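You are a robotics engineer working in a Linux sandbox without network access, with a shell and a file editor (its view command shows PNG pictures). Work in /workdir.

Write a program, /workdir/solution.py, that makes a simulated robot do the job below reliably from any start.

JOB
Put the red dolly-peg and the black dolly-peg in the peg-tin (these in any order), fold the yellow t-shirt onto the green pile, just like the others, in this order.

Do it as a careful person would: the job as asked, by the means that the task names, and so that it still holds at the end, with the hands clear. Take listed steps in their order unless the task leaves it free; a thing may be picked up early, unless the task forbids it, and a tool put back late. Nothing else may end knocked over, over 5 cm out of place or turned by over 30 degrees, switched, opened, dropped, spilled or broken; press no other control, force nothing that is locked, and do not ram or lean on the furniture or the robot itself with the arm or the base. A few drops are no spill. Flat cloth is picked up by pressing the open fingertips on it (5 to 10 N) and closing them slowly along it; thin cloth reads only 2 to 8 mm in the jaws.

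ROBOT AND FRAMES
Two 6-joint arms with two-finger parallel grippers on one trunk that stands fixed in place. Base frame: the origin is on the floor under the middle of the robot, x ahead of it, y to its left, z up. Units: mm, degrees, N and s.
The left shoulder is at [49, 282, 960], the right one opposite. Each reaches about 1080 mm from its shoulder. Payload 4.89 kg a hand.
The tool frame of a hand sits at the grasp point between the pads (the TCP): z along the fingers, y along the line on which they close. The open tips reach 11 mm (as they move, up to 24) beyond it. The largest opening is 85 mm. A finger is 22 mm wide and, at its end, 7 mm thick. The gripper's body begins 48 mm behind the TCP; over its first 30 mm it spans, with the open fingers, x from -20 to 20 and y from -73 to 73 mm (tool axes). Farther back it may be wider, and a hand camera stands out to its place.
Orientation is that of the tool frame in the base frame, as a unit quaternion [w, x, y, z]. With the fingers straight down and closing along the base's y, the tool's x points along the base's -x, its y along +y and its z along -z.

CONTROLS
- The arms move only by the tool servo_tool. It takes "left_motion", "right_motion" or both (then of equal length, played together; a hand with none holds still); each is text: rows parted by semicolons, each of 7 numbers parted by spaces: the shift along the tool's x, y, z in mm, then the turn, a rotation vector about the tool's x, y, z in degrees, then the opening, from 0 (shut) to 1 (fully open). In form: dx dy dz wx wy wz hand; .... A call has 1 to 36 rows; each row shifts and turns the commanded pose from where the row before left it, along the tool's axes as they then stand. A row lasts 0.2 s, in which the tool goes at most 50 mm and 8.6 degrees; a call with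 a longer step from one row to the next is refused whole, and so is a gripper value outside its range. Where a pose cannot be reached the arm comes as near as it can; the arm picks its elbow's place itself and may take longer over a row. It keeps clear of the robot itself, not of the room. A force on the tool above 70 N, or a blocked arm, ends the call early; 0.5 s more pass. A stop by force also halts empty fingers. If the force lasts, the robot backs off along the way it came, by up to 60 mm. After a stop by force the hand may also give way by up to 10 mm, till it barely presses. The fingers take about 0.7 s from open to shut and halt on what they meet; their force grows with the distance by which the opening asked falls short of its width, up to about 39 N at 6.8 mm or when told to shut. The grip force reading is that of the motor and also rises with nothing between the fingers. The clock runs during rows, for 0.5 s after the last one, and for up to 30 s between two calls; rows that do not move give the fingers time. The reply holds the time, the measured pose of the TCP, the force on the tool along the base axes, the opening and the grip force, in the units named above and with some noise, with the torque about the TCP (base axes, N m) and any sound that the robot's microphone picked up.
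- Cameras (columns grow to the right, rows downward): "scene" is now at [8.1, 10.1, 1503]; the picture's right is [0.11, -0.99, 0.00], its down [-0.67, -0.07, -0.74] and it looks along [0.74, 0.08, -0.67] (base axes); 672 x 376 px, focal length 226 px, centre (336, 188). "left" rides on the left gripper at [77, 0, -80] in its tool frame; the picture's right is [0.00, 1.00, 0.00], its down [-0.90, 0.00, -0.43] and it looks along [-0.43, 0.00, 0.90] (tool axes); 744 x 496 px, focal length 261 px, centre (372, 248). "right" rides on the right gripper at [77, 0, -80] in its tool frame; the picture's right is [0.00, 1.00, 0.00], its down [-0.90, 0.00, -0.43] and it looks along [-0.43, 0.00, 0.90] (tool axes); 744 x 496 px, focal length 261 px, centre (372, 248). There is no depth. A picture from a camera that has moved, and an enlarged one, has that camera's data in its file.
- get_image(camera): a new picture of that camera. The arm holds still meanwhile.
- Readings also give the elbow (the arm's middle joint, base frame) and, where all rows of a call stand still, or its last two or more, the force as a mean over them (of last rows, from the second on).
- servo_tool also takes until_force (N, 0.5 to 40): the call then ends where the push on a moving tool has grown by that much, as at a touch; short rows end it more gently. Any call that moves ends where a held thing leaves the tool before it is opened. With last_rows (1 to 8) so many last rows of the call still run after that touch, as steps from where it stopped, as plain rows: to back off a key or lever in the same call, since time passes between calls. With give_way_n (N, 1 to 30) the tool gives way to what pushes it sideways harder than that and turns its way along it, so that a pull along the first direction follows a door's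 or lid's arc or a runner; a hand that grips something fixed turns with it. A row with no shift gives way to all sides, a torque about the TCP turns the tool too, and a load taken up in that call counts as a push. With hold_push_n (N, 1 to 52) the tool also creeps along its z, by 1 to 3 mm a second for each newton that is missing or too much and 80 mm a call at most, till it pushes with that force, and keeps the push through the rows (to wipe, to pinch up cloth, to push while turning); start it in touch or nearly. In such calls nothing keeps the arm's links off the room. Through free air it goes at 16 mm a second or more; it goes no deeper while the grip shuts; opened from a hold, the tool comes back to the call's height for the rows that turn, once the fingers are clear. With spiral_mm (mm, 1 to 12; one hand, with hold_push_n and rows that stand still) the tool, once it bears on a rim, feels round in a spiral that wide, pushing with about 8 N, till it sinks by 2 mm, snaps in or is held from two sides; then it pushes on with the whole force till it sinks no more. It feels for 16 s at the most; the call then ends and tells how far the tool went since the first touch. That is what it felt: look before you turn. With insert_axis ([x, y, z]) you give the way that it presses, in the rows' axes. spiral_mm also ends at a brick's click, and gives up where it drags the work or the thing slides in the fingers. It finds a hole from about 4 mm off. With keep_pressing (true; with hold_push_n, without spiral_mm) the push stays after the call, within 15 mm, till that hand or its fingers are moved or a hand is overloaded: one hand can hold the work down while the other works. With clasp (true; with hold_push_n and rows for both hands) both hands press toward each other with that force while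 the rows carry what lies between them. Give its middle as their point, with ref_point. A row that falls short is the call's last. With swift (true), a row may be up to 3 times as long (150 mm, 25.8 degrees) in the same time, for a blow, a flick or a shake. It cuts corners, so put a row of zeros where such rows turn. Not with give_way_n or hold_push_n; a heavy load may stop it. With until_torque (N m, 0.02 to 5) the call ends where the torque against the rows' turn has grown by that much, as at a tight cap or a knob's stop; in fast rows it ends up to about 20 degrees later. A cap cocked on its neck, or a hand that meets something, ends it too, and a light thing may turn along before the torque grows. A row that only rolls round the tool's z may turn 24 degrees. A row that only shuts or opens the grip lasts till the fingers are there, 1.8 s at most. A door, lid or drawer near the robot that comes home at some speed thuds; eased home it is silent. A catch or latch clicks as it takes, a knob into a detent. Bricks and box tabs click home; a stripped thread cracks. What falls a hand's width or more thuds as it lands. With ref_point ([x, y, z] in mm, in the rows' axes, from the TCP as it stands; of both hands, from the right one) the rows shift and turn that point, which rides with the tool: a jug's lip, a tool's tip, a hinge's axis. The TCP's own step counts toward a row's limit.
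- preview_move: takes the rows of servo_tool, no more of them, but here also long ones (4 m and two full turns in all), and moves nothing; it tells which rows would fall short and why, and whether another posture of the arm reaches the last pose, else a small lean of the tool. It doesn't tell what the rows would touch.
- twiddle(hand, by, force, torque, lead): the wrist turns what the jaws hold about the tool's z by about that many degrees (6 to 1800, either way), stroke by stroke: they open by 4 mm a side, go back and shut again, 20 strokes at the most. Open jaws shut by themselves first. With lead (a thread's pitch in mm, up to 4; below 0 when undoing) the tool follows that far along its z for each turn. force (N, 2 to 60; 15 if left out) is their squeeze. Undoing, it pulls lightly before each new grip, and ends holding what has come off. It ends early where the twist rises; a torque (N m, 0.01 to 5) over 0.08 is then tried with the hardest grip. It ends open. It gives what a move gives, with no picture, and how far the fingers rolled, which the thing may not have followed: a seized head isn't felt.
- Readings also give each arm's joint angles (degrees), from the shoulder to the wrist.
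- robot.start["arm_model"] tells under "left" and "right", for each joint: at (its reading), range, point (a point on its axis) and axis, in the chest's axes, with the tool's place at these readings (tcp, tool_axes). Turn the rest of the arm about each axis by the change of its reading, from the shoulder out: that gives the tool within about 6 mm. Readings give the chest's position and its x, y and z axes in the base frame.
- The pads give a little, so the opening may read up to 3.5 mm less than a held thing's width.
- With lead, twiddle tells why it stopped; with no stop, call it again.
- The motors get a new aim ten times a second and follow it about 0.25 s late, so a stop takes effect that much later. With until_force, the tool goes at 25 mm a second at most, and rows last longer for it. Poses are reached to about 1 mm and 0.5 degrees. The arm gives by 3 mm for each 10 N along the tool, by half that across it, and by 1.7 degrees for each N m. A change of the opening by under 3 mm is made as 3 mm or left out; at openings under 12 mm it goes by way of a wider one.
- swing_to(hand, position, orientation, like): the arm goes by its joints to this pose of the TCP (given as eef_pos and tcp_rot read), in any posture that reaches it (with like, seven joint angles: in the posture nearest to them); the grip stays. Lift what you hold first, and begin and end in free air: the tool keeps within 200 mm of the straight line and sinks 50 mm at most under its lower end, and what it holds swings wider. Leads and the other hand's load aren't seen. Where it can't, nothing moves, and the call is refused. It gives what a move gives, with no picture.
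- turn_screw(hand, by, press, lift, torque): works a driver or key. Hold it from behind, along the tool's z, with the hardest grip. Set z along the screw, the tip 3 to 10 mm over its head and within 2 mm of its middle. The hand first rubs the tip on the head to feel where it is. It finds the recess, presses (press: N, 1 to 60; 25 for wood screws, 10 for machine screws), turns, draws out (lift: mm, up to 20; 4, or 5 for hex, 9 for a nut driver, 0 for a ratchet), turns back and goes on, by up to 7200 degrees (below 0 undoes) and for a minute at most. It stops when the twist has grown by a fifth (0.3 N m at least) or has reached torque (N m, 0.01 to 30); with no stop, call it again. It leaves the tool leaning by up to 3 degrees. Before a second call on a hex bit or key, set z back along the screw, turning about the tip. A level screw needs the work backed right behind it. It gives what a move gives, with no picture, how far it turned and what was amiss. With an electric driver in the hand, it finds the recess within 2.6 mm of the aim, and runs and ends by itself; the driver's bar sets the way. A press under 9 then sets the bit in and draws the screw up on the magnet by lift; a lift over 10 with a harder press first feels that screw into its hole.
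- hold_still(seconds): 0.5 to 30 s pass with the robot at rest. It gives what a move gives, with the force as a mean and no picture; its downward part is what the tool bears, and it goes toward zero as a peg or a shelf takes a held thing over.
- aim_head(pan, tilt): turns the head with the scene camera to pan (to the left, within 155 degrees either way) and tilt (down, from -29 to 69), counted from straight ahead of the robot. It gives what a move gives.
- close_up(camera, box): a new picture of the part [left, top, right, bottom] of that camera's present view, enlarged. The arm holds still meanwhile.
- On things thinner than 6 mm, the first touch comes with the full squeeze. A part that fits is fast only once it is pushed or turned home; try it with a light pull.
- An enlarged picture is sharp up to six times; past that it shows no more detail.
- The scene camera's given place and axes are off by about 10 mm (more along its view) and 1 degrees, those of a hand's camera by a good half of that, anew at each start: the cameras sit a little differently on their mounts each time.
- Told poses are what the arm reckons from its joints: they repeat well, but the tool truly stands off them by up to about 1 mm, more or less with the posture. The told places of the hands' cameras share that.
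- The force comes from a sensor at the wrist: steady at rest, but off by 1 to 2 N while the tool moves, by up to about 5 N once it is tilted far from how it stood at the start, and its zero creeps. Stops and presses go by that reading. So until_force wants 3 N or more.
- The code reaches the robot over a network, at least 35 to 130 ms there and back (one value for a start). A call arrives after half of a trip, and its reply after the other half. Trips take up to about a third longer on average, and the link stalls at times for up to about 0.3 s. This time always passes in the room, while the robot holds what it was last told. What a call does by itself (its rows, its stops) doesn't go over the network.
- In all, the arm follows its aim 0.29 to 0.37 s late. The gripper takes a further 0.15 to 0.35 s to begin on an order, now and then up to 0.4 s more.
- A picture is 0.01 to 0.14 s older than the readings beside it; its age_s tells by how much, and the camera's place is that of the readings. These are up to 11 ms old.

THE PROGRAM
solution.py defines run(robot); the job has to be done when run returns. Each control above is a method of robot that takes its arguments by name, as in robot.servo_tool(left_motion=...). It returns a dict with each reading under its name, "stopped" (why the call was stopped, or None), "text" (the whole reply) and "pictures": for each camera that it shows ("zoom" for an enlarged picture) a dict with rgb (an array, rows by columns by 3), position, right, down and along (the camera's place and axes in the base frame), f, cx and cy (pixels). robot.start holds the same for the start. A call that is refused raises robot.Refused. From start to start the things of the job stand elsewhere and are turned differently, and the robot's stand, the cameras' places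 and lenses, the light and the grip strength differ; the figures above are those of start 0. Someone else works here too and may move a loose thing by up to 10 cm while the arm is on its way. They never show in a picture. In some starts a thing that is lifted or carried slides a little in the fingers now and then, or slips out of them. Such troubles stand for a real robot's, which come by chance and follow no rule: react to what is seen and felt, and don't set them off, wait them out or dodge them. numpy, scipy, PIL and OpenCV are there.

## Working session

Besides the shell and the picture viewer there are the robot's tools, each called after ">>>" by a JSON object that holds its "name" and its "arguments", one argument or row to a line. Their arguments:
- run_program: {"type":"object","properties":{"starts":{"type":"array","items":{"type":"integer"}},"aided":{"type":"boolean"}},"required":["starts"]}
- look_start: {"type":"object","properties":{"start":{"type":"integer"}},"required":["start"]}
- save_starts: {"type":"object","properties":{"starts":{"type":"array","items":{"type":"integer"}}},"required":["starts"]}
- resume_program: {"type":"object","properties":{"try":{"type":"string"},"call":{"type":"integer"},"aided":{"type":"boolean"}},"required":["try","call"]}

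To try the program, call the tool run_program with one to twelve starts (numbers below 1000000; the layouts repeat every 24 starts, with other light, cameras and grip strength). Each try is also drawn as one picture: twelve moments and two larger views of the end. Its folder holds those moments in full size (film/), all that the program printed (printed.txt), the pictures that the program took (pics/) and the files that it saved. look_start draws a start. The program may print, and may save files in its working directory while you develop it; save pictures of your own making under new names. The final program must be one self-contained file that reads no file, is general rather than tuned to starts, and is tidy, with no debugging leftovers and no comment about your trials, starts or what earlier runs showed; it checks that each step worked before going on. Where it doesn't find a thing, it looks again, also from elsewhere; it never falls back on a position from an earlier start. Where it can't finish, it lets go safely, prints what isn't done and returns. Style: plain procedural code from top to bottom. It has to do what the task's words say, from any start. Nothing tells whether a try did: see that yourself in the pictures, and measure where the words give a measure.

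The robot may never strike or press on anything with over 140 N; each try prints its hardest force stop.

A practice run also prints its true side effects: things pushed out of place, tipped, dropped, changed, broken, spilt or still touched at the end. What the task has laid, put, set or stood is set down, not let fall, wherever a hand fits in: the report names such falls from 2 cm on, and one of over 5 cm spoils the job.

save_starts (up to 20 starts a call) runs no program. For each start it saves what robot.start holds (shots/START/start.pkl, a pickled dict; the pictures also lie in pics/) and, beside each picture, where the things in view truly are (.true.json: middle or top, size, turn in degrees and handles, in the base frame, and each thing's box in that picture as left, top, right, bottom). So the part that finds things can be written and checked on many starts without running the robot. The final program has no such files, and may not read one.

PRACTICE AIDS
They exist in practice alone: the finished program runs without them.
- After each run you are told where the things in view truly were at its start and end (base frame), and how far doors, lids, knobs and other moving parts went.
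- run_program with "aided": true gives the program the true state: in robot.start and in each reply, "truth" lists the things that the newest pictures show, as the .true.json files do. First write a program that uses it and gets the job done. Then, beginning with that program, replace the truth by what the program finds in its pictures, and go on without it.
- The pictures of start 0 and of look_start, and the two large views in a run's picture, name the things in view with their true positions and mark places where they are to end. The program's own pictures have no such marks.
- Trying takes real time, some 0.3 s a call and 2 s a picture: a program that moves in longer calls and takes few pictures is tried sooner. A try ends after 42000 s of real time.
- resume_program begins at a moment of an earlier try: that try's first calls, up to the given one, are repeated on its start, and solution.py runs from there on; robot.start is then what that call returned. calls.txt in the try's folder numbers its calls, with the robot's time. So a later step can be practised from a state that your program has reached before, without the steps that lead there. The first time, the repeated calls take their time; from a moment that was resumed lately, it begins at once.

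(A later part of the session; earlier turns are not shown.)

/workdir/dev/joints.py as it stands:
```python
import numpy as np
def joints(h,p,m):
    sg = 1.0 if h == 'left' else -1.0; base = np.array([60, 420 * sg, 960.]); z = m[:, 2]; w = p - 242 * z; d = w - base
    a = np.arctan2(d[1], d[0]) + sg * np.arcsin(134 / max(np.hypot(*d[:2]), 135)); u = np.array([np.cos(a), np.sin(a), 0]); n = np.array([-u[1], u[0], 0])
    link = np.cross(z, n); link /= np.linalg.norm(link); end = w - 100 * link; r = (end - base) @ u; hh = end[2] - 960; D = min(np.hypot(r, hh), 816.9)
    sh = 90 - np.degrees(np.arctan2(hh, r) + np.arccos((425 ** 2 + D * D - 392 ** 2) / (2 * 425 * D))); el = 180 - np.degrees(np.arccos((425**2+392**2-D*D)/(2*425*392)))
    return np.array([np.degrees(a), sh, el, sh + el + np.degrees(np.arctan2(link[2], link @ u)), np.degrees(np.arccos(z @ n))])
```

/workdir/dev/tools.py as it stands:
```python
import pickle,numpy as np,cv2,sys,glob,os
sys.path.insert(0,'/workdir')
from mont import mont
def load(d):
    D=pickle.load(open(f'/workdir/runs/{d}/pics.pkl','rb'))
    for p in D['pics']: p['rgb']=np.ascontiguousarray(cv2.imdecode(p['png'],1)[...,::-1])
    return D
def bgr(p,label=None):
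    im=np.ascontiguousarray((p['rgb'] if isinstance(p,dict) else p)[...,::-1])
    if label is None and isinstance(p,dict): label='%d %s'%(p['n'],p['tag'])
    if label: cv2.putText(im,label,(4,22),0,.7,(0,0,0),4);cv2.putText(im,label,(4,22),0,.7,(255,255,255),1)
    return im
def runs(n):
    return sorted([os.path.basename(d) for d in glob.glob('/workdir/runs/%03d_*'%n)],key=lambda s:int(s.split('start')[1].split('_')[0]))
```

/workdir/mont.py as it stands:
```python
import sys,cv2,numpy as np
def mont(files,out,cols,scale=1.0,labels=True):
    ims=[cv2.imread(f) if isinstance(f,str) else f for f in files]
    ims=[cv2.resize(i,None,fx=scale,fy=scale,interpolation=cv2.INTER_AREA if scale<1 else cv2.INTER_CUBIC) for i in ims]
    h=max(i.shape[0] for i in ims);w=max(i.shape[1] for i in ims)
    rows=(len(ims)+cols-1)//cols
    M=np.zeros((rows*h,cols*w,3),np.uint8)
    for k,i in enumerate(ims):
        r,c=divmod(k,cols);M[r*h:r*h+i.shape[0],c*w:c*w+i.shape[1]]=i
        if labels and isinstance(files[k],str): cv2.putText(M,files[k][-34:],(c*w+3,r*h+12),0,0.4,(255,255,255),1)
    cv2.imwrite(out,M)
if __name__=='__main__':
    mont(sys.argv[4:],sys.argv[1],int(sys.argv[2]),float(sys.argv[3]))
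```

```bash
cd /workdir; ls runs/016_start4; cat runs/016_start4/printed.txt; ls dev; sed -n 1,200p dev/world.py
```

```text
calls.txt
film
film.png
log.txt
pics
pics.pkl
printed.txt
solution.py
packet 172 [192. 182.] 0; on pile [ -97. -111.] [ 96. 119.] -3
True [ -9.   7. 363.]
real 6463
cloth.py
col.py
col2.py
dbg.py
e1.py
e10.py
e11.py
e12.py
e13.py
e2.py
e3.py
e4.py
e5.py
e6.py
e7.py
e8.py
e9.py
fake.py
jit.py
joints.py
l1.py
l10.py
l11.py
l2.py
l3.py
l4.py
l5.py
l6.py
l7.py
l8.py
l9.py
lay24.py
lib0.py
mkstates.py
old2_d_cloth.py
old3_e_cloth.py
old3_f_fold.py
old4_e_cloth.py
old4_f_fold.py
old5_e_cloth.py
old5_f_fold.py
old_d_cloth.py
pinches.py
states.pkl
t10.py
t11.py
t12.py
t13.py
t14.py
t15.py
t16.py
t17.py
t18.py
t19.py
t20.py
t21.py
t22.py
t23.py
t24.py
t25.py
t26.py
t7.py
t7b.py
t7c.py
t7d.py
t7e.py
t8.py
t8b.py
t8c.py
t9.py
t9b.py
t9c.py
t_cal.py
t_cloth.py
t_e5.py
t_lay.py
t_peg.py
t_peg2.py
t_peg3.py
t_pile.py
times.py
tools.py
world.py
"""A stand-in robot round the rough cloth model."""
import sys; sys.path[:0] = ['/workdir/dev', '/workdir']
import numpy as np, cv2, pickle, os
from scipy.spatial.transform import Rotation as R
from cloth import Cloth
from jit import Jit
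from joints import joints
from mont import mont
cv2.setNumThreads(1)
NOISE = 1 + .25 * cv2.GaussianBlur(np.random.default_rng(0).normal(size=(600, 600)), (0, 0), 1.8)
Z0 = np.array([0, 0, 740.0])
def raster():
    for t in range(I[0]):
        a = A[t, 0]; y = BF[t, 1]
        for r in range(BX[t, 1], BX[t, 3]):
            x = BF[t, 0]
            for c in range(BX[t, 0], BX[t, 2]):
                w = CX[t] * x + CY[t] * y + C0[t]
                if min(min(w.x, w.y), w.z) > -1e-9:
                    d = dot(w, A[t]); k = r * I[1] + c
                    if d > ZB[k]:
                        ZB[k] = d; ID[k] = t; BW[k] = w * A[t] / d
                x += 1.0
            y += 1.0
RE = dict(I=np.zeros(4, np.int64), BX=np.zeros((4000, 4), np.int64), ID=np.zeros(744 * 496, np.int64), ZB=np.zeros(744 * 496), BW=np.zeros((744 * 496, 4)), **{k: np.zeros((4000, 4)) for k in ('A', 'BF', 'CX', 'CY', 'C0')})
RASTER = Jit(raster, RE)
def rasterise(pix, invz, T, W, H):
    ok = np.nonzero((invz[T] > 0).all(1))[0]; P = pix[T[ok]]; n = len(ok)
    M = np.concatenate([P, np.ones((n, 3, 1))], 2); M[:, 0, 0] += 1e-7; M[:, 1, 1] += 1e-7; Mi = np.linalg.inv(M)
    lo = np.clip(np.ceil(P.min(1)), 0, (W, H)); hi = np.clip(np.floor(P.max(1)) + 1, 0, (W, H))
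    RE['BX'][:n] = np.c_[lo, hi]; RE['BF'][:n, :2] = lo; RE['A'][:n, :3] = invz[T[ok]]
    for k, name in enumerate(('CX', 'CY', 'C0')): RE[name][:n, :3] = Mi[:, k]
    RE['I'][:2] = n, W; RE['ID'][:] = n; RE['ZB'][:] = 0; RASTER()
    return np.append(ok, -1)[RE['ID'][:W * H]].reshape(H, W), RE['BW'][:W * H, :3].reshape(H, W, 3), RE['ZB'][:W * H].reshape(H, W)
def tube(a, b, r, n=8, r2=None):
    d = (b - a) / np.linalg.norm(b - a); u = np.cross(d, [.3, .5, .81]); u /= np.linalg.norm(u); v = np.cross(d, u)
    ring = np.array([u * np.cos(t) + v * np.sin(t) for t in np.arange(n) * 2 * np.pi / n])
    return np.vstack([a + r * ring, b + (r2 or r) * ring, a, b]), np.array([t for k in range(n) for j in [(k + 1) % n] for t in ((k, j, n + k), (j, n + j, n + k), (k, j, 2 * n), (n + k, n + j, 2 * n + 1))])
BOXT = np.array([(0,1,3),(0,3,2),(4,5,7),(4,7,6),(0,1,5),(0,5,4),(2,3,7),(2,7,6),(0,2,6),(0,6,4),(1,3,7),(1,7,5)])
def box(p, m, lo, hi): return p + np.array([(x, y, z) for x in (lo[0], hi[0]) for y in (lo[1], hi[1]) for z in (lo[2], hi[2])]) @ m.T, BOXT
def capsules(h, p, m):
    sg = 1.0 if h == 'left' else -1.0; base = np.array([60, 420 * sg, 960.]); z = m[:, 2]; w = p - 242 * z; d = w - base
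    a = np.arctan2(d[1], d[0]) + sg * np.arcsin(134 / max(np.hypot(*d[:2]), 135)); u = np.array([np.cos(a), np.sin(a), 0]); n = np.array([-u[1], u[0], 0])
    link = np.cross(z, n); link /= np.linalg.norm(link); end = w - 100 * link; r = (end - base) @ u; hh = end[2] - 960; D = min(np.hypot(r, hh), 816.9)
    e = np.arctan2(hh, r) + np.arccos((425 ** 2 + D * D - 392 ** 2) / (2 * 425 * D)); elbow = base + 425 * (u * np.cos(e) + np.array([0, 0, np.sin(e)])); w1 = base + r * u + [0, 0, hh]
    return [(p - 90 * z, w, 40), (w, end, 42), (end, w1, 42), (w1, elbow, 42), (elbow - sg * 138 * n, base - sg * 138 * n, 58), (elbow, elbow - sg * 138 * n, 60),
            (p + m @ [0, -50, -70], p + m @ [0, 50, -70], 24), (p + m @ [77, 0, -80], p + m @ [40, 0, -130], 17), (p + 12 * z, p - 50 * z, 16)]
def gap(A, B):
    t = np.linspace(0, 1, 9)[:, None]; f = lambda C: (np.concatenate([a + t * (b - a) for a, b, r in C]), np.repeat([c[2] for c in C], 9))
    (p, r), (q, s) = f(A), f(B); return (np.linalg.norm(p[:, None] - q, axis=2) - r[:, None] - s).min()
class World:
    class Refused(Exception): pass
    def __init__(s, G, seed=0, pile=None, near=590.0, **kw):
        s.G = G; s.rng = rng = np.random.default_rng(seed); s.c = Cloth(**{**dict(bend=16.0, damp=4.0), **kw}); s.t = 0; s.active = 0; s.warn = []; s.film = []; s.slip = 0
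        py = rng.uniform(-600, -190); s.pile = np.array(pile if pile is not None else [rng.uniform(760, 850), py, rng.uniform(-30, 30)])
        right = max(s.pile[1] - rng.uniform(290, 430), -1005); s.edges = (near, right, right + 1400); a = np.radians(s.pile[2])
        s.pm = np.array([[np.cos(a), -np.sin(a), 0], [np.sin(a), np.cos(a), 0], [0, 0, 1]])
        s.c.e['BOX'][:, :3] = [[*s.pile[:2], 33], s.pm[:, 0], s.pm[:, 1]]; s.c.e['P'][6] = near
        s.pose = {h: [np.array([540, y, 1130.]), np.diag([-1., 1, -1]), 85.0] for h, y in (('left', 610), ('right', -610))}
        s.held = {'left': None, 'right': None}; s.force = {h: np.zeros(3) for h in s.pose}; s.head = (4.0, 37.0); s.start = s.reply()
    def shove(s, a, b):
        """Fingertips go from a to b (n x 2) and push the pile."""
        old = s.pile.copy(); m0 = s.pm.copy(); on = (np.abs((s.c.X - [*s.pile[:2], 0]) @ s.pm)[:, :2] < (130, 110)).all(1).mean() > .7
        n = int(np.abs(b - a).max() / .5) + 1
        for k in range(1, n + 1):
            for p, v in zip(a + (b - a) * k / n, b - a):
                r = p - s.pile[:2]; loc = r @ s.pm[:2, :2]; d = np.array([110, 91.]) - np.abs(loc)
                if d.min() <= 0: continue
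                i = d.argmin(); nrm = -np.sign(loc[i]) * s.pm[:2, i]; t = np.array([-nrm[1], nrm[0]]); q = np.array([-r[1], r[0]])
                K = np.eye(2) + np.outer(q, q) / 85 ** 2; f = np.linalg.solve(K, v); f = nrm + np.clip(f @ t / max(f @ nrm, 1e-6), -.6, .6) * t
                f *= min(d[i], .6) / max((K @ f) @ nrm, .3); s.pile = s.pile + [*f, np.degrees(q @ f / 85 ** 2)]; s.pm = R.from_euler('z', s.pile[2], degrees=True).as_matrix()
        if on: s.c.X[:] = (s.c.X - [*old[:2], 0]) @ m0 @ s.pm.T + [*s.pile[:2], 0]
        s.c.e['BOX'][:, :3] = [[*s.pile[:2], 33], s.pm[:, 0], s.pm[:, 1]]
    def lay(s, x, y, deg, face_up=False):
        c = s.c; a = np.radians(deg); u = c.U[:, 0] * (1 if face_up else -1); v = c.U[:, 1] - 215
        c.X[:] = np.c_[x + v * np.cos(a) + u * np.sin(a), y + v * np.sin(a) - u * np.cos(a), 1 + 0 * u]; c.V[:] = 0
    def heap(s):
        c, rng = s.c, s.rng; x, y = rng.uniform(780, 880), s.pile[1] + rng.uniform(620, 760); s.lay(900, y, rng.uniform(0, 360), rng.random() < .3)
        t, w = c.material((rng.uniform(-110, 110), rng.uniform(130, 380))); c.hold([t], [w]); top = np.array([[x, y, 400.]]); c.run(1.3, top); c.run(.8, top)
        c.run(1.0, top + [*rng.normal(size=2) * 40, -290]); c.hold([], []); c.run(1.2); c.X[:, :2] += (x, y) - c.X[:, :2].mean(0); c.run(.3); c.V[:] = 0
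    def truth(s):
        c = s.c; return [dict(name='yellow harvest t-shirt', centre=c.X.mean(0) + Z0, own_corners=[c.where(u) + Z0 for u in ((153, 5), (-153, 5), (-241, 328), (241, 328))], neck=c.where((0, 415)) + Z0, lies_open=round(s.cover(), 2))]
    def cover(s):
        im = np.zeros((800, 1200), np.uint8)
        for t in ((s.c.X[s.c.T][..., :2] - (400, -1100))[..., ::-1] / 2 * 16).astype(np.int32): cv2.fillConvexPoly(im, t, 1, 8, 4)
        return (im.sum() * 4 - 0.5 * 4 * (cv2.morphologyEx(im, cv2.MORPH_GRADIENT, np.ones((2, 2))).sum())) / s.c.area
    def reply(s, stopped=None):
        r = dict(stopped=stopped, text='', clock=s.t)
        for h, (p, m, w) in s.pose.items():
            q = R.from_matrix(m).as_quat(); f = s.force[h].round(1).tolist()
            r.update({h + '_eef_pos': p.round(1).tolist(), h + '_tcp_rot': [q[3], *q[:3]], h + '_grip_width': max(w, min(1.5 + len(s.held[h][0]), 9) if s.held[h] else 0), h + '_force': f, h + '_mean force': f, h + '_finger_force': 0})
        return r
    def grab(s, h, w0):
        p, m, _ = s.pose[h]; c = s.c; T, B, L = [], [], []; tip = p + 22 * m[:, 2] - Z0; pitch = abs(m[2, 0])
        if m[2, 2] > -.5:
            goal = []
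            for dy in (-7, 7):
                w = c.bary(c.X[:, :2], np.array([s.edges[0] + 3, tip[1] + dy])); t = np.nonzero(w.min(1) >= 0)[0]; z = c.at(t, w[t])[:, 2]; t = t[np.argsort(z)]
                for k, tt in enumerate(t):
                    J = np.linalg.lstsq(c.X[c.T[tt, 1:]] - c.X[c.T[tt, 0]], c.U[c.T[tt, 1:]] - c.U[c.T[tt, 0]], rcond=None)[0]; d = -J[0] / np.linalg.norm(J[0]); uv = w[tt] @ c.U[c.T[tt]]
                    for along in (12, 22):
                        t2, w2 = c.material(uv + along * d)
                        if w2.min() > -.02: T.append(t2); B.append(w2); goal.append(np.array([s.edges[0] + 3 - along, tip[1] + dy, 1 + 3 * k + (along - 10) * .3]))
            if T: s.held[h] = [T, B, (np.array(goal) + Z0 - p) @ m, (c.at(T, B) + Z0 - p) @ m, 0.0]
            s.G['say']('flat', h, [np.round(w @ c.U[c.T[t]]).tolist() for t, w in zip(T, B)]); return s.sync()
        def column(x, y):
            q = tip + m[:, 0] * x + m[:, 1] * y; w = c.bary(c.X[:, :2], q[:2]); t = np.nonzero(w.min(1) >= 0)[0]; z = c.at(t, w[t])[:, 2] if len(t) else np.zeros(0)
            keep = (z > tip[2] - 11 * pitch - 9) & (z < tip[2] + 75); o = np.argsort(-z[keep]); return t[keep][o], w[t][keep][o]
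        for x in (-7, 7):
            used = []
            for y in (0, -w0 / 4, w0 / 4, -w0 / 2, w0 / 2):
                for t, w in zip(*column(x, y)):
                    uv = w @ c.U[c.T[t]]
                    if all(np.linalg.norm(uv - u) > w0 * .55 + 6 for u in used): used.append(uv); T.append(t); B.append(w)
        if T:
            now = c.at(T, B); goal = now.copy(); order = np.argsort(np.argsort(now[:, 2])) // 2
            goal[:, 2] += 1.0
            s.held[h] = [T, B, (goal + Z0 - p) @ m, (now + Z0 - p) @ m, 0.0]
        s.sync()
    def sync(s):
        H = [v for v in s.held.values() if v]; s.c.hold(sum([v[0] for v in H], []), sum([v[1] for v in H], []))
    def advance(s, dt):
        s.t += dt; H = {h: v for h, v in s.held.items() if v}
        if not H and np.percentile(np.abs(s.c.V), 99) < 6 and s.t > getattr(s, 'awake', 0): return
        if H: s.awake = s.t + .6
        elif s.t > getattr(s, 'awake', 0) + 1.5: s.c.V[:] = 0; return
        s.active += dt; tg = []
        for h, v in H.items():
            v[4] = min(1, v[4] + dt / .45); p, m, _ = s.pose[h]; tg.append(p - Z0 + (v[3] + v[4] * (v[2] - v[3])) @ m.T)
        tg = np.concatenate(tg) if tg else None
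        if H: tg[:, 2] = np.maximum(tg[:, 2], 1.0)
        F = s.c.run(dt, tg); k = 0; s.force = {h: np.zeros(3) for h in s.pose}
        for h, v in H.items(): s.force[h] = F[k:k + len(v[0])].sum(0); k += len(v[0])
    def hold_still(s, seconds): s.advance(seconds + .5); return s.reply()
    def aim_head(s, pan, tilt): s.head = (pan, tilt); return s.reply()
    def servo_tool(s, **kw):
        f = 3 if kw.get('swift') else 1; G = s.G
        rows = {h: np.array([[float(v) for v in r.split()] for r in kw[h + '_motion'].split(';')]) for h in s.pose if h + '_motion' in kw}; n = len(list(rows.values())[0]); assert n <= 36
        stopped = None; f0 = {h: s.force[h].copy() for h in s.pose}; s.advance(.15)
        for k in range(n):
            a = {h: list(s.pose[h]) for h in rows}; dt = .2
            for h in rows:
                r = rows[h][k]; assert np.linalg.norm(r[:3]) <= 50 * f and np.linalg.norm(r[3:6]) <= 8.6 * f, r
                if 'until_force' in kw: dt = max(dt, np.linalg.norm(r[:3]) / 25)
                if r[6] * 85 < a[h][2] - 1 and not s.held[h]:
                    s.wide = getattr(s, 'wide', {}); s.wide.setdefault(h, a[h][2])
                    if r[6] * 85 < 13.5 and a[h][2] >= 13.5: s.grab(h, s.wide[h])
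                else: getattr(s, 'wide', {}).pop(h, None)
                if r[6] * 85 > 15 and s.held[h] or s.held[h] and s.rng.random() < s.slip: s.held[h] = None; s.sync(); stopped = None if r[6] * 85 > 15 else 'the held thing left the tool'
            parts = int(np.ceil(dt / .1))
            for j in range(1, parts + 1):
                for h in rows:
                    r = rows[h][k]; p, m, w = a[h]; s.pose[h] = [p + m @ r[:3] * j / parts, m @ R.from_rotvec(r[3:6] * j / parts, degrees=True).as_matrix(), r[6] * 85]
                    if 'until_force' in kw and (f0[h] - s.force[h]) @ (m @ r[:3]) / (np.linalg.norm(r[:3]) + 1e-9) > kw['until_force'] * .4: stopped = 'the force changed'
                s.advance(dt / parts)
                if stopped: break
            sh = []
            for h in rows:
                p, m, w = s.pose[h]; left = G['reach_left'](h, p, m)
                if left < -3: s.warn.append(('reach', h, G['LOG']['tag'], int(left))); G['say']('WARN reach', h, p, np.array(G['posture'](h, p, m)))
                if np.linalg.norm(s.force[h]) > 12: s.warn.append(('pull', h, G['LOG']['tag'], int(np.linalg.norm(s.force[h]))))
                pts = p + G['hand_shape'](w) @ m.T
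                j = joints(h, p, m)
                if not -60 < j[3] < 270 or j[1] > 108 or j[2] > 160: s.warn.append(('joint', h, G['LOG']['tag'], 0)); G['say']('WARN joint', h, j)
                if pts[(pts[:, 0] > s.edges[0] - 2) & (np.abs(G['hand_shape'](w)[:, 1]) > w / 2), 2].min(initial=999) < 736: s.warn.append(('table', h, G['LOG']['tag'], int(pts[:, 2].min()))); G['say']('WARN table', h, p, w)
                loc = np.abs((pts - [*s.pile[:2], 740]) @ s.pm)
                if (w > 80 or G['LOG']['tag'] in ('fetch', 'home')) and pts[:, 2].min() < 756 and m[2, 2] < -.5:
                    tip = lambda p, m: np.array([p + G['tip_reach'](w) * m[:, 2] + k * (w / 2 + 4) * m[:, 1] + 11 * np.sign(m[:2, 0] @ (s.pile[:2] - p[:2])) * m[:, 0] for k in (-1, 1)])[:, :2]
                    sh.append((tip(*a[h][:2]), tip(p, m)))
                elif (loc < (105, 88, 38)).all(1).any(): s.warn.append(('pile', h, G['LOG']['tag'], 0))
            if sh: s.shove(*map(np.concatenate, zip(*sh)))
            g = gap(*[capsules(h, *s.pose[h][:2]) for h in s.pose])
            if g < 15: s.warn.append(('arms', '', G['LOG']['tag'], int(g))); G['say']('WARN arms', g, s.pose['left'][0], s.pose['right'][0])
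            if stopped: break
        s.advance(.5); return s.reply(stopped)
    def camera(s, name):
        if name == 'scene':
            a, t = np.radians(s.head); al = np.array([np.cos(a) * np.cos(t), np.sin(a) * np.cos(t), -np.sin(t)]); r = np.array([np.sin(a), -np.cos(a), 0])
            return dict(position=np.array([8., 10, 1503]), right=r, down=np.cross(al, r), along=al, f=226.0, cx=336.0, cy=188.0), 672, 376
        p, m, _ = s.pose[name]
        return dict(position=p + m @ [77, 0, -80], right=m[:, 1], down=m @ [-.902, 0, -.432], along=m @ [-.432, 0, .902], f=261.0, cx=372.0, cy=248.0), 744, 496
    def render(s, cam, W, H, name='', arms=True, faces=False):
        c = s.c; parts = [(c.X + Z0, c.T), box(np.array([*s.pile[:2], 740]), s.pm, (-107, -88, 0), (107, 88, 41)), box(np.array([*s.pile[:2], 740]), s.pm, (-85, -35, 0), (-20, 35, 41.5))]
        for h, (p, m, w) in s.pose.items():
            if not arms: break
            parts += [box(p, m, (-11, sg * w / 2, -45), (11, sg * (w / 2 + 8), s.G['tip_reach'](w))) for sg in (-1, 1)]
            parts += [tube(*cp) for k, cp in enumerate(capsules(h, p, m)[:8]) if h != name or k == 6]
        off = np.cumsum([0] + [len(p[0]) for p in parts]); X = np.concatenate([p[0] for p in parts]); T = np.concatenate([p[1] + o for p, o in zip(parts, off)]); who = np.repeat(np.arange(len(parts)), [len(p[1]) for p in parts])
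        A = np.stack([cam['right'], cam['down'], cam['along']], 1); L = (X - cam['position']) @ A; invz = np.where(L[:, 2] > 10, 1 / np.maximum(L[:, 2], 1), 0)
        ids, bw, zb = rasterise(cam['f'] * L[:, :2] * invz[:, None] + (cam['cx'] - .5, cam['cy'] - .5), invz, T, W, H)
        u, v = np.meshgrid((np.arange(W, dtype='f4') + .5 - cam['cx']) / cam['f'], (np.arange(H, dtype='f4') + .5 - cam['cy']) / cam['f']); ray = [A[k, 0] * u + A[k, 1] * v + A[k, 2] for k in range(3)]
        d = (740 - cam['position'][2]) / np.minimum(ray[2], -1e-6); x = cam['position'][0] + d * ray[0]; y = cam['position'][1] + d * ray[1]
        table = (x > s.edges[0]) & (x < 1400) & (y > s.edges[1]) & (y < s.edges[2]); im = np.where(table[..., None], np.uint8([165, 155, 140]), np.uint8([95, 88, 82]))
        on = (ids >= 0) & ~(table & (zb * d < .999)); t = ids[on]; n = np.cross(X[T[:, 1]] - X[T[:, 0]], X[T[:, 2]] - X[T[:, 0]]); n /= np.linalg.norm(n, axis=1)[:, None] + 1e-9
        col = np.array([(165, 128, 40), (75, 110, 60), (90, 55, 100)] + [(45, 45, 45)] * len(parts), float)[who][t]
        front = (((cam['position'] - X[T[:, 0]]) * n).sum(1) > 0)[t]; cl = who[t] == 0; uv = (c.U[c.T[t[cl]]] * bw[on][cl][..., None]).sum(1)
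        cc = col[cl]; pr = front[cl] & (uv[:, 1] < 305) & (np.abs(uv[:, 0]) < (uv[:, 1] - 232) * .55); cc[pr] = (100, 55, 95)
        cc *= NOISE[(uv[:, 1] + 30).astype(int), (uv[:, 0] + 300).astype(int)][:, None]
        if faces: cc[~front[cl]] = (190, 110, 50); cc[(uv[:, 1] > 395) & (np.abs(uv[:, 0]) < 55)] *= .6; cc[uv[:, 1] < 12] *= .75
        col[cl] = cc; im[on] = np.clip(col * (.6 + .45 * np.abs(n @ [.3, .25, .92]))[t][:, None], 0, 255)
```

```bash
cd /workdir; for r in runs/016_* runs/015_*; do echo $r; sed -n '/== top/,/packet/p' $r/log.txt | grep -E '^#.* rows (14|11|2|3) |packet' | sed -E 's/F\[[^]]*\]//g; s/t=[0-9.]+ //' | cut -c1-150; done; cat dev/t19.py dev/t20.py
```

```text
runs/016_start10
#133 real 361 rows 14  l [970.2, 99.4, 769.0]  w4.3 g5 r [969.9, -53.1, 769.5]  w2.0 g25 
#134 real 79 rows 2  l [970.2, 99.4, 769.5]  w3.2 g25 
   packet True [731.7, 22.0, 182.6, 0.0, 166.9, 187.9] 0
runs/016_start11
#134 real 310 rows 14  l [960.1, 79.0, 769.7]  w4.0 g9 r [963.8, -70.3, 769.3]  w1.6 g36 
#135 real 64 rows 2  l [960.7, 78.9, 769.8]  w2.8 g36 
   packet True [719.7, 3.8, 181.6, 0.0, 146.8, 193.0] 0
runs/016_start12
#136 real 314 rows 14  l [973.0, 96.8, 769.5]  w2.9 g8 r [962.3, -51.2, 770.2]  w2.0 g34 
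#137 real 67 rows 2  l [972.6, 96.8, 769.7]  w2.0 g34 
   packet True [724.7, 22.6, 181.7, 0.0, 161.0, 180.8] 0
runs/016_start14
#133 real 320 rows 14  l [1011.3, 91.3, 769.8]  w4.0 g5 r [1007.3, -70.6, 769.0]  w3.5 g5 
#134 real 100 rows 2  l [1011.6, 91.3, 769.7]  w2.8 g34 r [1006.9, -70.6, 769.6]  w1.5 g34 
   packet False [801.9, 9.2, 180.7, 0.0, 190.8, 181.9] 624
runs/016_start15
#117 real 245 rows 14  l [978.4, 68.6, 769.1]  w3.2 g10 r [973.0, -90.8, 770.0]  w0.6 g0 
#118 real 40 rows 3  r [973.1, -90.6, 774.3]  w40.0 g0 
#119 real 151 rows 11  r [973.3, -90.9, 769.3]  w3.2 g34 
#120 real 78 rows 2  l [978.9, 68.7, 769.2]  w2.6 g33 
   packet True [766.3, -10.7, 178.2, 0.0, 201.4, 185.5] 638
runs/016_start17
#133 real 313 rows 14  l [965.2, 98.9, 770.2]  w4.0 g6 r [966.9, -59.3, 770.0]  w2.5 g3 
#134 real 118 rows 2  l [965.2, 98.8, 771.0]  w2.8 g21 r [967.0, -59.5, 770.5]  w1.2 g21 
   packet True [731.6, 23.7, 185.4, 0.0, 171.5, 188.8] 0
runs/016_start18
#146 real 216 rows 14  l [966.1, 83.4, 769.5]  w3.6 g34 r [959.5, -70.3, 770.4]  w2.8 g4 
#147 real 49 rows 2  r [959.6, -70.4, 770.4]  w2.0 g33 
   packet True [718.1, 10.2, 186.0, 0.0, 153.2, 182.9] 0
runs/016_start20
#131 real 342 rows 14  l [960.9, 96.5, 769.4]  w3.2 g4 r [966.6, -62.6, 769.5]  w1.6 g30 
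#132 real 83 rows 2  l [960.4, 96.6, 770.7]  w1.9 g30 
   packet True [725.1, 4.3, 180.6, 0.0, 138.2, 196.8] 0
runs/016_start22
#154 real 310 rows 14  l [974.1, 99.9, 769.4]  w4.0 g8 r [977.2, -56.7, 768.9]  w2.0 g41 
#155 real 62 rows 2  l [973.8, 100.3, 769.3]  w2.9 g41 
   packet True [760.4, 21.8, 186.4, 0.0, 163.0, 178.2] 0
runs/016_start3
#154 real 297 rows 14  l [967.0, 106.0, 770.0]  w4.3 g6 r [969.4, -48.7, 771.0]  w4.3 g4 
#155 real 115 rows 2  l [966.6, 106.0, 770.5]  w3.1 g21 r [969.1, -48.8, 771.7]  w1.7 g21 
   packet True [724.9, 20.5, 184.4, 0.0, 164.2, 185.5] 0
runs/016_start4
#133 real 181 rows 14  l [968.9, 86.4, 770.0]  w3.6 g21 r [970.6, -63.1, 769.6]  w0.0 g18 
#134 real 49 rows 3  r [970.0, -63.3, 774.4]  w40.0 g0 
#135 real 193 rows 11  r [970.1, -63.1, 769.6]  w4.0 g21 
   packet True [762.0, 4.5, 179.9, 0.0, 192.3, 181.6] 604
runs/016_start8
#125 real 431 rows 14  l [968.4, 85.7, 770.5]  w3.6 g6 r [967.2, -67.9, 769.6]  w1.5 g37 
#126 real 66 rows 2  l [967.9, 85.7, 770.9]  w2.4 g36 
   packet True [725.0, 1.3, 179.9, 0.0, 161.0, 187.4] 0
runs/015_start0
runs/015_start10
runs/015_start19
runs/015_start22
runs/015_start23
runs/015_start9
from t12 import *
def hmap(r,a,b,level,base):
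    setup(a,r); seen=G['describe']([a,b],level,base); c=(seen['spots'].max(0)+seen['spots'].min(0))/2
    cells=G['grid'](c-140,c+139.9,1.0); h=G['value_at'](seen['height'],cells)[::-1,::-1]
    im=cv2.applyColorMap(np.clip(h*255/50,0,255).astype(np.uint8),cv2.COLORMAP_TURBO)
    H=G['value_at'](seen['height'],seen['spots'][G['value_at'](seen['inside'],seen['spots'])>8])
    t=[t for t in b['truth'] or [] if 'yellow' in t['name']]
    cv2.putText(im,'%s %s'%(r[9:],np.percentile(H,(10,50,90,99)).round().astype(int))+(' T%d'%(t[0]['top_z']-740-base) if t else ''),(3,12),0,.45,(255,255,255)); return im
if __name__=='__main__':
  ims=[]
  for r in sys.argv[1:]:
    D,st=stages(r)
    for tg,base in (('half',0.),('transfer',42.)):
        s=[s for s in st if s[0]['tag']==tg]
        if s: ims.append(hmap(r,*s[-1],12.,base))
  mont(ims,'v/a.png',6)
from tools import *
# zoom pictures with given tag, all starts of a run
ims=[]; tags=sys.argv[2].split(',')
cam=sys.argv[3] if len(sys.argv)>3 else 'scene'
sel=sys.argv[4].split(',') if len(sys.argv)>4 else None
for r in runs(int(sys.argv[1])):
    if sel and r.split('start')[1] not in sel: continue
    D=load(r)
    for p in D['pics']:
        if p['tag'] in tags and p['camera'] in cam.split(','):
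            im=bgr(p,r[9:]+' '+p['tag']); h,w=im.shape[:2]; s=480/w
            ims.append(cv2.resize(im,None,fx=s,fy=s,interpolation=cv2.INTER_AREA))
mont(ims,'v/a.png',4)
```

```bash
cd /workdir; for r in runs/016_* runs/014_*; do echo $r; sed -n '/== side1/,/== pull/p' $r/log.txt | grep -E '^   (True|False)' ; done; cat dev/times.py; python3 dev/times.py 16
```

```text
runs/016_start10
   True [99.6, 100.7, 102.1, 101.5, 101.5, 99.9, 96.2, 90.9, 94.5]
   True [83.9, 86.4, 87.3, 87.0, 86.7, 84.7, 84.0, 89.1, 92.8]
runs/016_start11
   True [86.8, 89.1, 90.2, 90.2, 92.2, 90.4, 90.3, 92.5, 93.9]
   True [90.9, 89.2, 88.9, 91.8, 94.1, 95.1, 95.4, 97.6, 95.7]
runs/016_start12
   True [92.2, 96.2, 96.8, 96.0, 95.8, 94.5, 92.2, 92.7, 88.9]
   True [84.3, 85.9, 88.0, 88.0, 88.5, 86.2, 82.2, 85.9, 87.7]
runs/016_start14
   True [89.8, 91.7, 92.6, 91.5, 91.4, 91.6, 90.6, 91.5, 92.5]
   True [82.1, 83.0, 83.1, 83.3, 84.5, 83.5, 81.2, 82.7, 84.2]
runs/016_start15
   True [87.9, 90.3, 92.2, 92.1, 93.3, 92.8, 91.9, 93.1, 93.7]
   True [90.7, 91.9, 93.2, 93.6, 92.5, 93.6, 92.0, 95.8, 99.1]
runs/016_start17
   True [91.6, 95.7, 95.6, 95.9, 96.8, 98.2, 97.6, 97.8, 97.9]
   True [87.7, 87.5, 89.7, 90.6, 91.5, 89.9, 91.6, 94.8, 96.0]
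runs/016_start18
   True [84.8, 87.6, 88.6, 89.1, 88.3, 88.8, 88.1, 90.5, 90.5]
   True [93.4, 92.7, 91.7, 93.7, 91.9, 88.8, 89.9, 92.0, 95.0]
runs/016_start20
   True [89.1, 91.7, 94.0, 95.1, 95.6, 96.6, 96.9, 99.3, 98.4]
   True [89.0, 89.7, 89.8, 85.7, 88.3, 89.2, 90.9, 94.7, 95.7]
runs/016_start22
   True [92.8, 94.9, 94.2, 92.7, 92.6, 92.0, 91.4, 91.0, 91.1]
   True [84.7, 84.6, 85.7, 86.8, 86.5, 86.4, 87.1, 87.2, 88.0]
runs/016_start3
   True [93.3, 94.9, 95.4, 94.9, 93.3, 91.1, 91.0, 90.7, 89.9]
   True [87.6, 88.3, 89.2, 89.9, 90.1, 90.4, 89.4, 91.6, 95.6]
runs/016_start4
   True [89.5, 91.9, 92.2, 91.5, 90.9, 89.9, 89.6, 90.3, 91.0]
   True [96.6, 97.8, 94.1, 91.2, 88.8, 86.9, 88.5, 89.4, 92.8]
runs/016_start8
   True [88.0, 93.1, 94.8, 93.7, 93.2, 91.1, 88.0, 88.6, 87.6]
   True [96.5, 98.7, 98.9, 97.7, 95.7, 95.9, 96.3, 99.5, 101.2]
runs/014_start0
   True [98.8, 100.1, 102.8, 102.8, 103.3, 99.7, 100.1, 100.6, 98.8]
   True [90.9, 93.4, 96.1, 95.3, 93.5, 91.5, 90.8, 91.8, 93.5]
runs/014_start1
   True [86.2, 89.9, 90.1, 92.0, 91.8, 93.0, 92.4, 94.8, 96.6]
   True [92.6, 93.7, 97.1, 99.4, 101.7, 102.8, 103.3, 104.8, 108.6]
runs/014_start13
   True [89.8, 91.7, 94.0, 94.6, 92.4, 92.5, 91.1, 89.6, 90.8]
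   True [81.3, 82.2, 81.6, 79.5, 77.4, 75.6, 76.6, 76.5, 79.4]
runs/014_start16
   True [96.8, 102.4, 106.7, 109.3, 108.9, 107.2, 107.8, 108.2, 109.5]
   True [91.0, 87.0, 83.5, 87.9, 91.7, 92.8, 91.6, 93.0, 94.4]
runs/014_start19
   True [89.7, 90.9, 91.5, 92.2, 93.3, 93.1, 92.0, 91.7, 90.3]
   True [95.6, 92.3, 91.1, 89.7, 90.5, 88.8, 88.0, 90.9, 89.9]
runs/014_start2
   True [90.2, 89.7, 88.9, 87.1, 85.2, 85.3, 81.7, 81.7, 81.5]
   True [93.0, 88.9, 84.8, 78.3, 72.2, 63.1, 56.2, 54.2, 52.0]
runs/014_start22
   True [95.7, 97.8, 99.8, 100.5, 101.8, 101.5, 101.0, 101.1, 103.3]
   True [88.8, 90.9, 92.2, 92.4, 93.4, 93.3, 91.0, 92.6, 92.6]
runs/014_start23
   True [94.4, 94.3, 94.1, 94.0, 91.9, 91.8, 89.6, 89.9, 87.5]
   True [87.3, 91.8, 93.9, 94.0, 92.1, 91.2, 92.3, 94.4, 98.4]
runs/014_start5
   True [95.7, 96.1, 95.6, 94.9, 93.9, 91.6, 90.2, 90.4, 88.8]
   True [89.4, 89.7, 89.3, 88.9, 87.5, 88.5, 87.8, 91.5, 93.4]
runs/014_start6
   True [91.9, 94.3, 96.4, 97.0, 97.0, 97.0, 96.4, 94.4, 91.9]
   True [96.4, 96.9, 97.9, 96.7, 94.0, 93.6, 91.3, 92.6, 98.2]
runs/014_start7
   True [92.3, 93.6, 94.4, 95.0, 94.5, 94.9, 93.6, 93.2, 95.5]
   True [87.6, 84.8, 82.1, 78.3, 74.0, 70.9, 66.2, 67.1, 69.4]
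runs/014_start9
   True [92.9, 95.1, 95.8, 95.5, 94.9, 93.1, 94.1, 93.9, 92.7]
   True [93.3, 92.6, 92.9, 93.2, 92.6, 94.5, 93.2, 96.4, 105.3]
import re,sys
sys.path.insert(0,'dev')
from tools import runs
for r in runs(int(sys.argv[1])):
    out=[['pegs',0]]
    for l in open(f'runs/{r}/log.txt'):
        if l.startswith('   =='): out.append([l.split()[1],0])
        m=re.search(r' real (\d+) ',l)
        if m: out[-1][1]+=int(m.group(1))
    print(r,' '.join('%s %d'%tuple(o) for o in out))
016_start3 pegs 333 room 53 heap 23 tips 860 tips 682 sleeves 647 hem 457 side1 316 side-1 514 pull 329 top 637 fetch 166 transfer 709 home 369
016_start4 pegs 215 room 45 heap 20 tips 876 tips 540 sleeves 593 hem 539 side1 336 side-1 343 pull 562 top 708 fetch 175 transfer 977 home 306
016_start8 pegs 210 room 0 heap 12 tips 1122 tips 550 sleeves 572 hem 532 side1 325 side-1 434 pull 497 top 737 fetch 178 transfer 604 home 412
016_start10 pegs 226 room 38 heap 19 tips 1100 tips 670 sleeves 682 hem 571 side1 302 side-1 315 pull 587 top 656 fetch 188 transfer 788 home 383
016_start11 pegs 238 room 41 heap 17 tips 1046 tips 653 sleeves 601 hem 592 side1 328 side-1 317 pull 730 top 636 fetch 201 transfer 624 home 364
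016_start12 pegs 275 room 0 heap 13 tips 737 tips 675 sleeves 584 hem 503 side1 357 side-1 369 pull 495 top 635 fetch 183 transfer 622 home 428
016_start14 pegs 211 room 42 heap 20 tips 854 tips 715 sleeves 572 hem 752 side1 323 side-1 381 pull 500 top 675 fetch 183 transfer 747 home 344
016_start15 pegs 216 room 0 heap 11 tips 828 sleeves 562 hem 790 side1 338 side-1 321 pull 420 top 813 fetch 124 transfer 837 home 487
016_start17 pegs 293 room 0 heap 16 tips 692 tips 578 sleeves 665 hem 595 side1 293 side-1 315 pull 444 top 663 fetch 149 transfer 850 home 431
016_start18 pegs 222 room 0 heap 14 tips 942 tips 626 sleeves 611 tips 564 sleeves 839 hem 745 side1 339 side-1 387 pull 688 top 439 fetch 132 transfer 304
016_start20 pegs 252 room 48 heap 23 tips 979 tips 698 sleeves 596 hem 489 side1 364 side-1 312 pull 299 top 654 fetch 146 transfer 596 home 448
016_start22 pegs 267 room 47 heap 21 tips 921 tips 651 sleeves 331 sleeves 361 sleeves 574 hem 742 side1 433 side-1 579 pull 417 top 627 fetch 176 transfer 402 home 240
```

```bash
cd /workdir; grep -H -E 'left the|slid|slip' runs/01[2-6]_*/log.txt | sed -E 's/F\[[^]]*\]//g' | cut -c1-260; sed -n '/== heap/,/== side1/p' runs/016_start22/log.txt | grep -v get_image | sed -E 's/F\[[^]]*\]//g' | cut -c1-220
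```

```text
runs/013_start19/log.txt:#50 t=66.0 real 5 rows 14  l [696.0, 269.9, 841.3]  w0.0 g26 stopped in row 5 (left hand): the held thing left the tool; the commanded pose is now the  | stopped in row 5 (left hand): the held thing left the tool; the commanded pose is
runs/013_start22/log.txt:#40 t=59.3 real 27 rows 36  r [811.8, -150.4, 862.4]  w0.0 g29 stopped in row 30 (right hand): the held thing left the tool; the commanded pose is now th | stopped in row 30 (right hand): the held thing left the tool; the commanded pos
runs/013_start22/log.txt:#50 t=77.6 real 10 rows 36  r [781.9, 38.7, 844.4]  w0.0 g30 stopped in row 9 (right hand): the held thing left the tool; the commanded pose is now the | stopped in row 9 (right hand): the held thing left the tool; the commanded pose i
runs/014_start19/log.txt:#50 t=71.8 real 9 rows 14  l [717.3, 92.0, 850.6]  w0.0 g26 stopped in row 11 (left hand): the held thing left the tool; the commanded pose is now the | stopped in row 11 (left hand): the held thing left the tool; the commanded pose is
runs/015_start19/log.txt:#30 t=38.2 real 5 rows 4  r [699.4, 264.5, 836.5]  w0.0 g22 stopped in row 4 (right hand): the held thing left the tool; the commanded pose is now the | stopped in row 4 (right hand): the held thing left the tool; the commanded pose is
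runs/015_start19/log.txt:#84 t=124.5 real 13 rows 16  r [775.6, -98.5, 858.9]  w0.0 g25 stopped in row 11 (right hand): the held thing left the tool; the commanded pose is now th | stopped in row 11 (right hand): the held thing left the tool; the commanded pos
runs/015_start22/log.txt:#31 t=44.9 real 32 rows 36  r [847.2, -255.9, 870.5]  w0.0 g33 stopped in row 36 (right hand): the held thing left the tool; the commanded pose is now th | stopped in row 36 (right hand): the held thing left the tool; the commanded pos
runs/016_start17/log.txt:#49 t=71.7 real 10 rows 14  r [842.2, -303.9, 858.6]  w0.0 g16 stopped in row 10 (right hand): the held thing left the tool; the commanded pose is now th | stopped in row 10 (right hand): the held thing left the tool; the commanded pos
runs/016_start22/log.txt:    slide_pile(home, 20.0, covered)
runs/016_start22/log.txt:  File "solution.py", line 1481, in slide_pile
   == heap
#69 t=117.3 real 11 rows 11 {'swift': True} l [539.5, 609.6, 1129.9]  w85.1 g0 r [541.8, -610.2, 1131.2]  w84.8 g0 
#70 close_up scene {'centre': [848, 424, 766], 'top_z': 813, 'own_corners': [[864, 414, 741], [840, 476, 741], [825, 516, 745], [900, 340, 741]], 'lies_open': 0.24, 'neck': [867, 537, 741]}
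#71 t=120.4 real 10 rows 11 {'swift': True} l [777.1, 581.0, 1130.2]  w85.1 g0 r [656.1, 163.5, 1130.8]  w84.8 g0 
   fit [997.8, 160.8, 120.8, 0.1, 9.2, 272.5] 40.7 62.0 0
   flaw 33.1
   == tips
   cost inf [[836.6, 555.3], [921.9, 314.3]] None
#74 t=125.5 real 52 rows 11 {'swift': True} l [846.9, 428.1, 833.7]  w43.9 g0 r [541.4, -610.3, 1131.5]  w84.8 g0 
#75 t=129.4 real 288 rows 14  l [849.5, 428.8, 777.9]  w6.8 g12 
#76 t=132.5 real 236 rows 2  l [850.0, 429.0, 782.3]  w4.9 g41 
#77 t=137.3 real 317 rows 18  l [805.1, 1.5, 837.9]  w27.5 g0 
#78 t=140.4 real 20 rows 11 {'swift': True} l [539.9, 610.3, 1129.8]  w27.5 g0 r [541.4, -610.0, 1131.5]  w84.8 g0 
#79 close_up scene {'centre': [808, 3, 760], 'top_z': 806, 'own_corners': [[828, -6, 741], [798, 58, 741], [783, 97, 746], [866, -82, 741]], 'lies_open': 0.26, 'neck': [826, 123, 742]}
#80 t=143.1 real 8 rows 8 {'swift': True} l [778.8, 155.5, 1130.2]  w85.1 g0 r [778.8, -144.5, 1130.4]  w84.8 g0 
   fit [1006.6, -224.6, 130.5, -0.2, 54.7, 228.7] 36.0 52.0 0
   flaw 35.0
   == tips
   cost 173.4 [[783.0, 137.3], [899.1, -103.1]] {'left': ([792.0, 119.0], -64, 8), 'right': ([890.0, -85.0], -64, 8)}
#83 t=145.7 real 9 rows 6 {'swift': True} l [791.7, 118.9, 833.8]  w32.0 g0 r [890.4, -84.8, 833.9]  w32.0 g0 
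#84 t=149.8 real 131 rows 14  l [791.6, 118.4, 766.9]  w4.9 g11 r [890.2, -85.3, 768.2]  w4.9 g5 
#85 t=152.2 real 115 rows 2  l [791.5, 118.4, 768.2]  w4.0 g40 r [890.4, -85.3, 769.4]  w3.2 g41 
#86 t=155.0 real 122 rows 10 {'swift': True} l [765.9, 114.5, 1236.9]  w3.6 g41 r [765.8, -112.5, 1237.5]  w3.2 g41 
#87 t=157.4 real 89 rows 31 {'until_force': 3.2} l [766.7, 146.6, 1236.2]  w3.6 g41 r [766.6, -144.7, 1236.9]  w3.2 g41 stopped in row 9 (right hand): the force on the tool changed by as much as was asked; the 
#88 close_up scene {'centre': [765, 19, 1091], 'top_z': 1229, 'own_corners': [[752, -154, 936], [791, 100, 860], [784, 163, 1057], [785, -145, 1190]], 'lies_open': 0.12, 'neck': [775, 129, 1200]}
   lay (array([1038.,  110.]), np.float64(0.0)) 281.4 367.0 False
#89 t=163.6 real 178 rows 22  l [1011.1, 258.3, 844.7]  w27.5 g0 r [993.8, -51.2, 840.1]  w28.1 g0 
#90 t=166.0 real 7 rows 8 {'swift': True} l [776.9, 260.7, 1131.0]  w85.1 g0 r [778.8, -41.4, 1130.0]  w84.8 g0 
   fit [652.7, 56.2, 15.7, -0.0, 304.7, 56.4] 5.7 26.5 0
   flaw 2.5
   == sleeves
   cost inf [[906.7, 310.9], [1069.0, -17.1]] None
#93 t=170.1 real 8 rows 9 {'swift': True} l [809.6, 1.9, 835.7]  w44.8 g0 r [539.0, -609.8, 1130.9]  w84.8 g0 
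#94 t=180.0 real 182 rows 14  l [809.2, 1.7, 767.3]  w1.3 g12 
#95 t=181.8 real 46 rows 2  l [809.1, 1.7, 767.2]  w0.7 g41 
#96 t=184.2 real 62 rows 1  l [809.2, 1.7, 767.2]  w34.0 g0 r [537.8, -609.2, 1130.8]  w84.8 g0 
#97 t=187.4 real 25 rows 12 {'swift': True} l [537.0, 609.3, 1131.4]  w34.0 g0 r [538.3, -609.2, 1130.7]  w84.8 g0 
#98 close_up scene {'centre': [913, 136, 748], 'top_z': 779, 'own_corners': [[764, -72, 742], [677, 217, 745], [904, 310, 753], [1056, 2, 741]], 'lies_open': 0.74, 'neck': [1051, 244, 742]}
#99 t=190.3 real 8 rows 9 {'swift': True} l [776.8, 269.8, 1130.6]  w85.1 g0 r [778.2, -30.9, 1129.3]  w84.8 g0 
   fit [652.0, 56.7, 15.5, -0.0, 304.3, 58.1] 5.9 24.0 0
   flaw 2.9
   == sleeves
   cost inf [[899.9, 309.9], [1070.9, -15.6]] None
#102 t=194.2 real 12 rows 9 {'swift': True} l [809.4, 1.5, 834.8]  w44.5 g0 r [537.3, -609.1, 1130.9]  w84.8 g0 
#103 t=203.2 real 208 rows 14  l [809.5, 1.8, 767.6]  w2.9 g4 
#104 t=205.0 real 48 rows 2  l [809.5, 1.7, 767.7]  w2.0 g41 
#105 t=208.1 real 77 rows 10  l [736.5, -119.4, 847.0]  w28.1 g0 
#106 t=211.4 real 9 rows 12 {'swift': True} l [536.7, 609.0, 1131.6]  w28.1 g0 r [537.7, -608.8, 1130.9]  w84.8 g0 
#107 close_up scene {'centre': [840, 29, 748], 'top_z': 777, 'own_corners': [[696, -168, 742], [625, 110, 713], [825, 208, 753], [993, -99, 741]], 'lies_open': 0.73, 'neck': [988, 138, 744]}
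#108 t=214.1 real 7 rows 8 {'swift': True} l [776.8, 165.7, 1130.6]  w85.1 g0 r [778.2, -133.4, 1130.2]  w84.8 g0 
   fit [1057.7, 33.5, 182.5, -0.1, 297.3, 63.4] 6.7 27.0 0
   flaw 3.4
   == sleeves
   cost 215.3 [[822.6, 209.9], [1002.0, -116.9]] {'left': ([827.0, 190.0], -61, 6), 'right': ([988.0, -102.0], -16, 6)}
#111 t=216.7 real 6 rows 6 {'swift': True} l [826.8, 191.4, 834.3]  w32.0 g0 r [981.3, -102.5, 836.3]  w32.0 g0 
#112 t=220.9 real 107 rows 14  l [827.2, 191.6, 766.6]  w4.0 g7 r [981.4, -101.5, 769.6]  w4.3 g41 
#113 t=222.4 real 63 rows 2  l [827.4, 191.6, 766.6]  w3.2 g41 
#114 t=225.4 real 112 rows 10 {'swift': True} l [764.6, 165.4, 1236.6]  w2.9 g41 r [765.3, -165.7, 1236.4]  w4.3 g41 
#115 t=229.2 real 130 rows 20 {'until_force': 3.2} l [765.6, 232.6, 1235.8]  w2.9 g40 r [766.2, -232.3, 1234.5]  w4.3 g41 stopped in row 16 (left hand): the force on the tool changed by as much as was asked; the 
#116 close_up scene {'centre': [760, -18, 1120], 'top_z': 1227, 'own_corners': [[751, -177, 934], [749, 111, 914], [767, 244, 1222], [770, -233, 1209]], 'lies_open': 0.13, 'neck': [778, 0, 1124]}
   lay (array([988.,   0.]), np.float64(0.0)) 456.7 315.0 False
#117 t=234.8 real 149 rows 20  l [978.5, 229.9, 842.5]  w28.1 g0 r [979.5, -231.5, 844.3]  w28.4 g0 
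#118 t=237.2 real 7 rows 8 {'swift': True} l [778.1, 150.2, 1129.7]  w85.1 g0 r [778.6, -150.6, 1130.8]  w85.1 g0 
   fit [838.3, 240.7, 271.6, -0.0, 322.9, 102.9] 7.4 13.9 0
   flaw 2.6
   == hem
   cost 147.1 [[687.9, 124.9], [693.1, -170.1]] {'left': ([706.0, 106.0], 45, 8), 'right': ([712.0, -152.0], -47, 8)}
#121 t=239.6 real 5 rows 5 {'swift': True} l [706.7, 105.3, 832.8]  w33.7 g0 r [714.0, -153.3, 833.3]  w33.7 g0 
#122 t=243.5 real 97 rows 14  l [707.8, 104.9, 766.4]  w4.9 g5 r [715.1, -152.9, 766.5]  w2.3 g41 
#123 t=245.5 real 64 rows 3  r [714.3, -152.7, 771.3]  w42.8 g0 
#124 t=248.9 real 118 rows 11  r [715.0, -152.6, 766.1]  w3.6 g41 
#125 t=251.1 real 78 rows 2  l [707.6, 104.7, 766.7]  w3.6 g41 
#126 t=253.6 real 81 rows 9 {'swift': True} l [764.8, 129.1, 1236.2]  w3.6 g40 r [765.0, -129.2, 1237.2]  w3.6 g41 
#127 t=255.2 real 44 rows 28 {'until_force': 3.2} l [765.5, 140.0, 1234.8]  w3.6 g41 r [765.1, -139.6, 1235.6]  w3.6 g41 stopped in row 5 (right hand): the force on the tool changed by as much as was asked; the 
#128 close_up scene {'centre': [781, 8, 1033], 'top_z': 1230, 'own_corners': [[769, -139, 1212], [757, 148, 1203], [747, 185, 906], [749, -163, 924]], 'lies_open': 0.17, 'neck': [793, 13, 839]}
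   lay (array([658.,   0.]), np.float64(180.0)) 269.6 356.2 True
#129 t=263.8 real 238 rows 29  l [657.3, 138.3, 833.8]  w34.0 g0 r [657.2, -138.9, 834.6]  w33.7 g0 
#130 t=265.7 real 17 rows 6 {'swift': True} l [778.1, 150.7, 1131.4]  w85.1 g0 r [778.7, -152.2, 1131.8]  w85.1 g0 
   fit [608.7, -1.3, 2.2, 0.0, 315.9, 16.8] 1.5 6.0 0
   == side1
```

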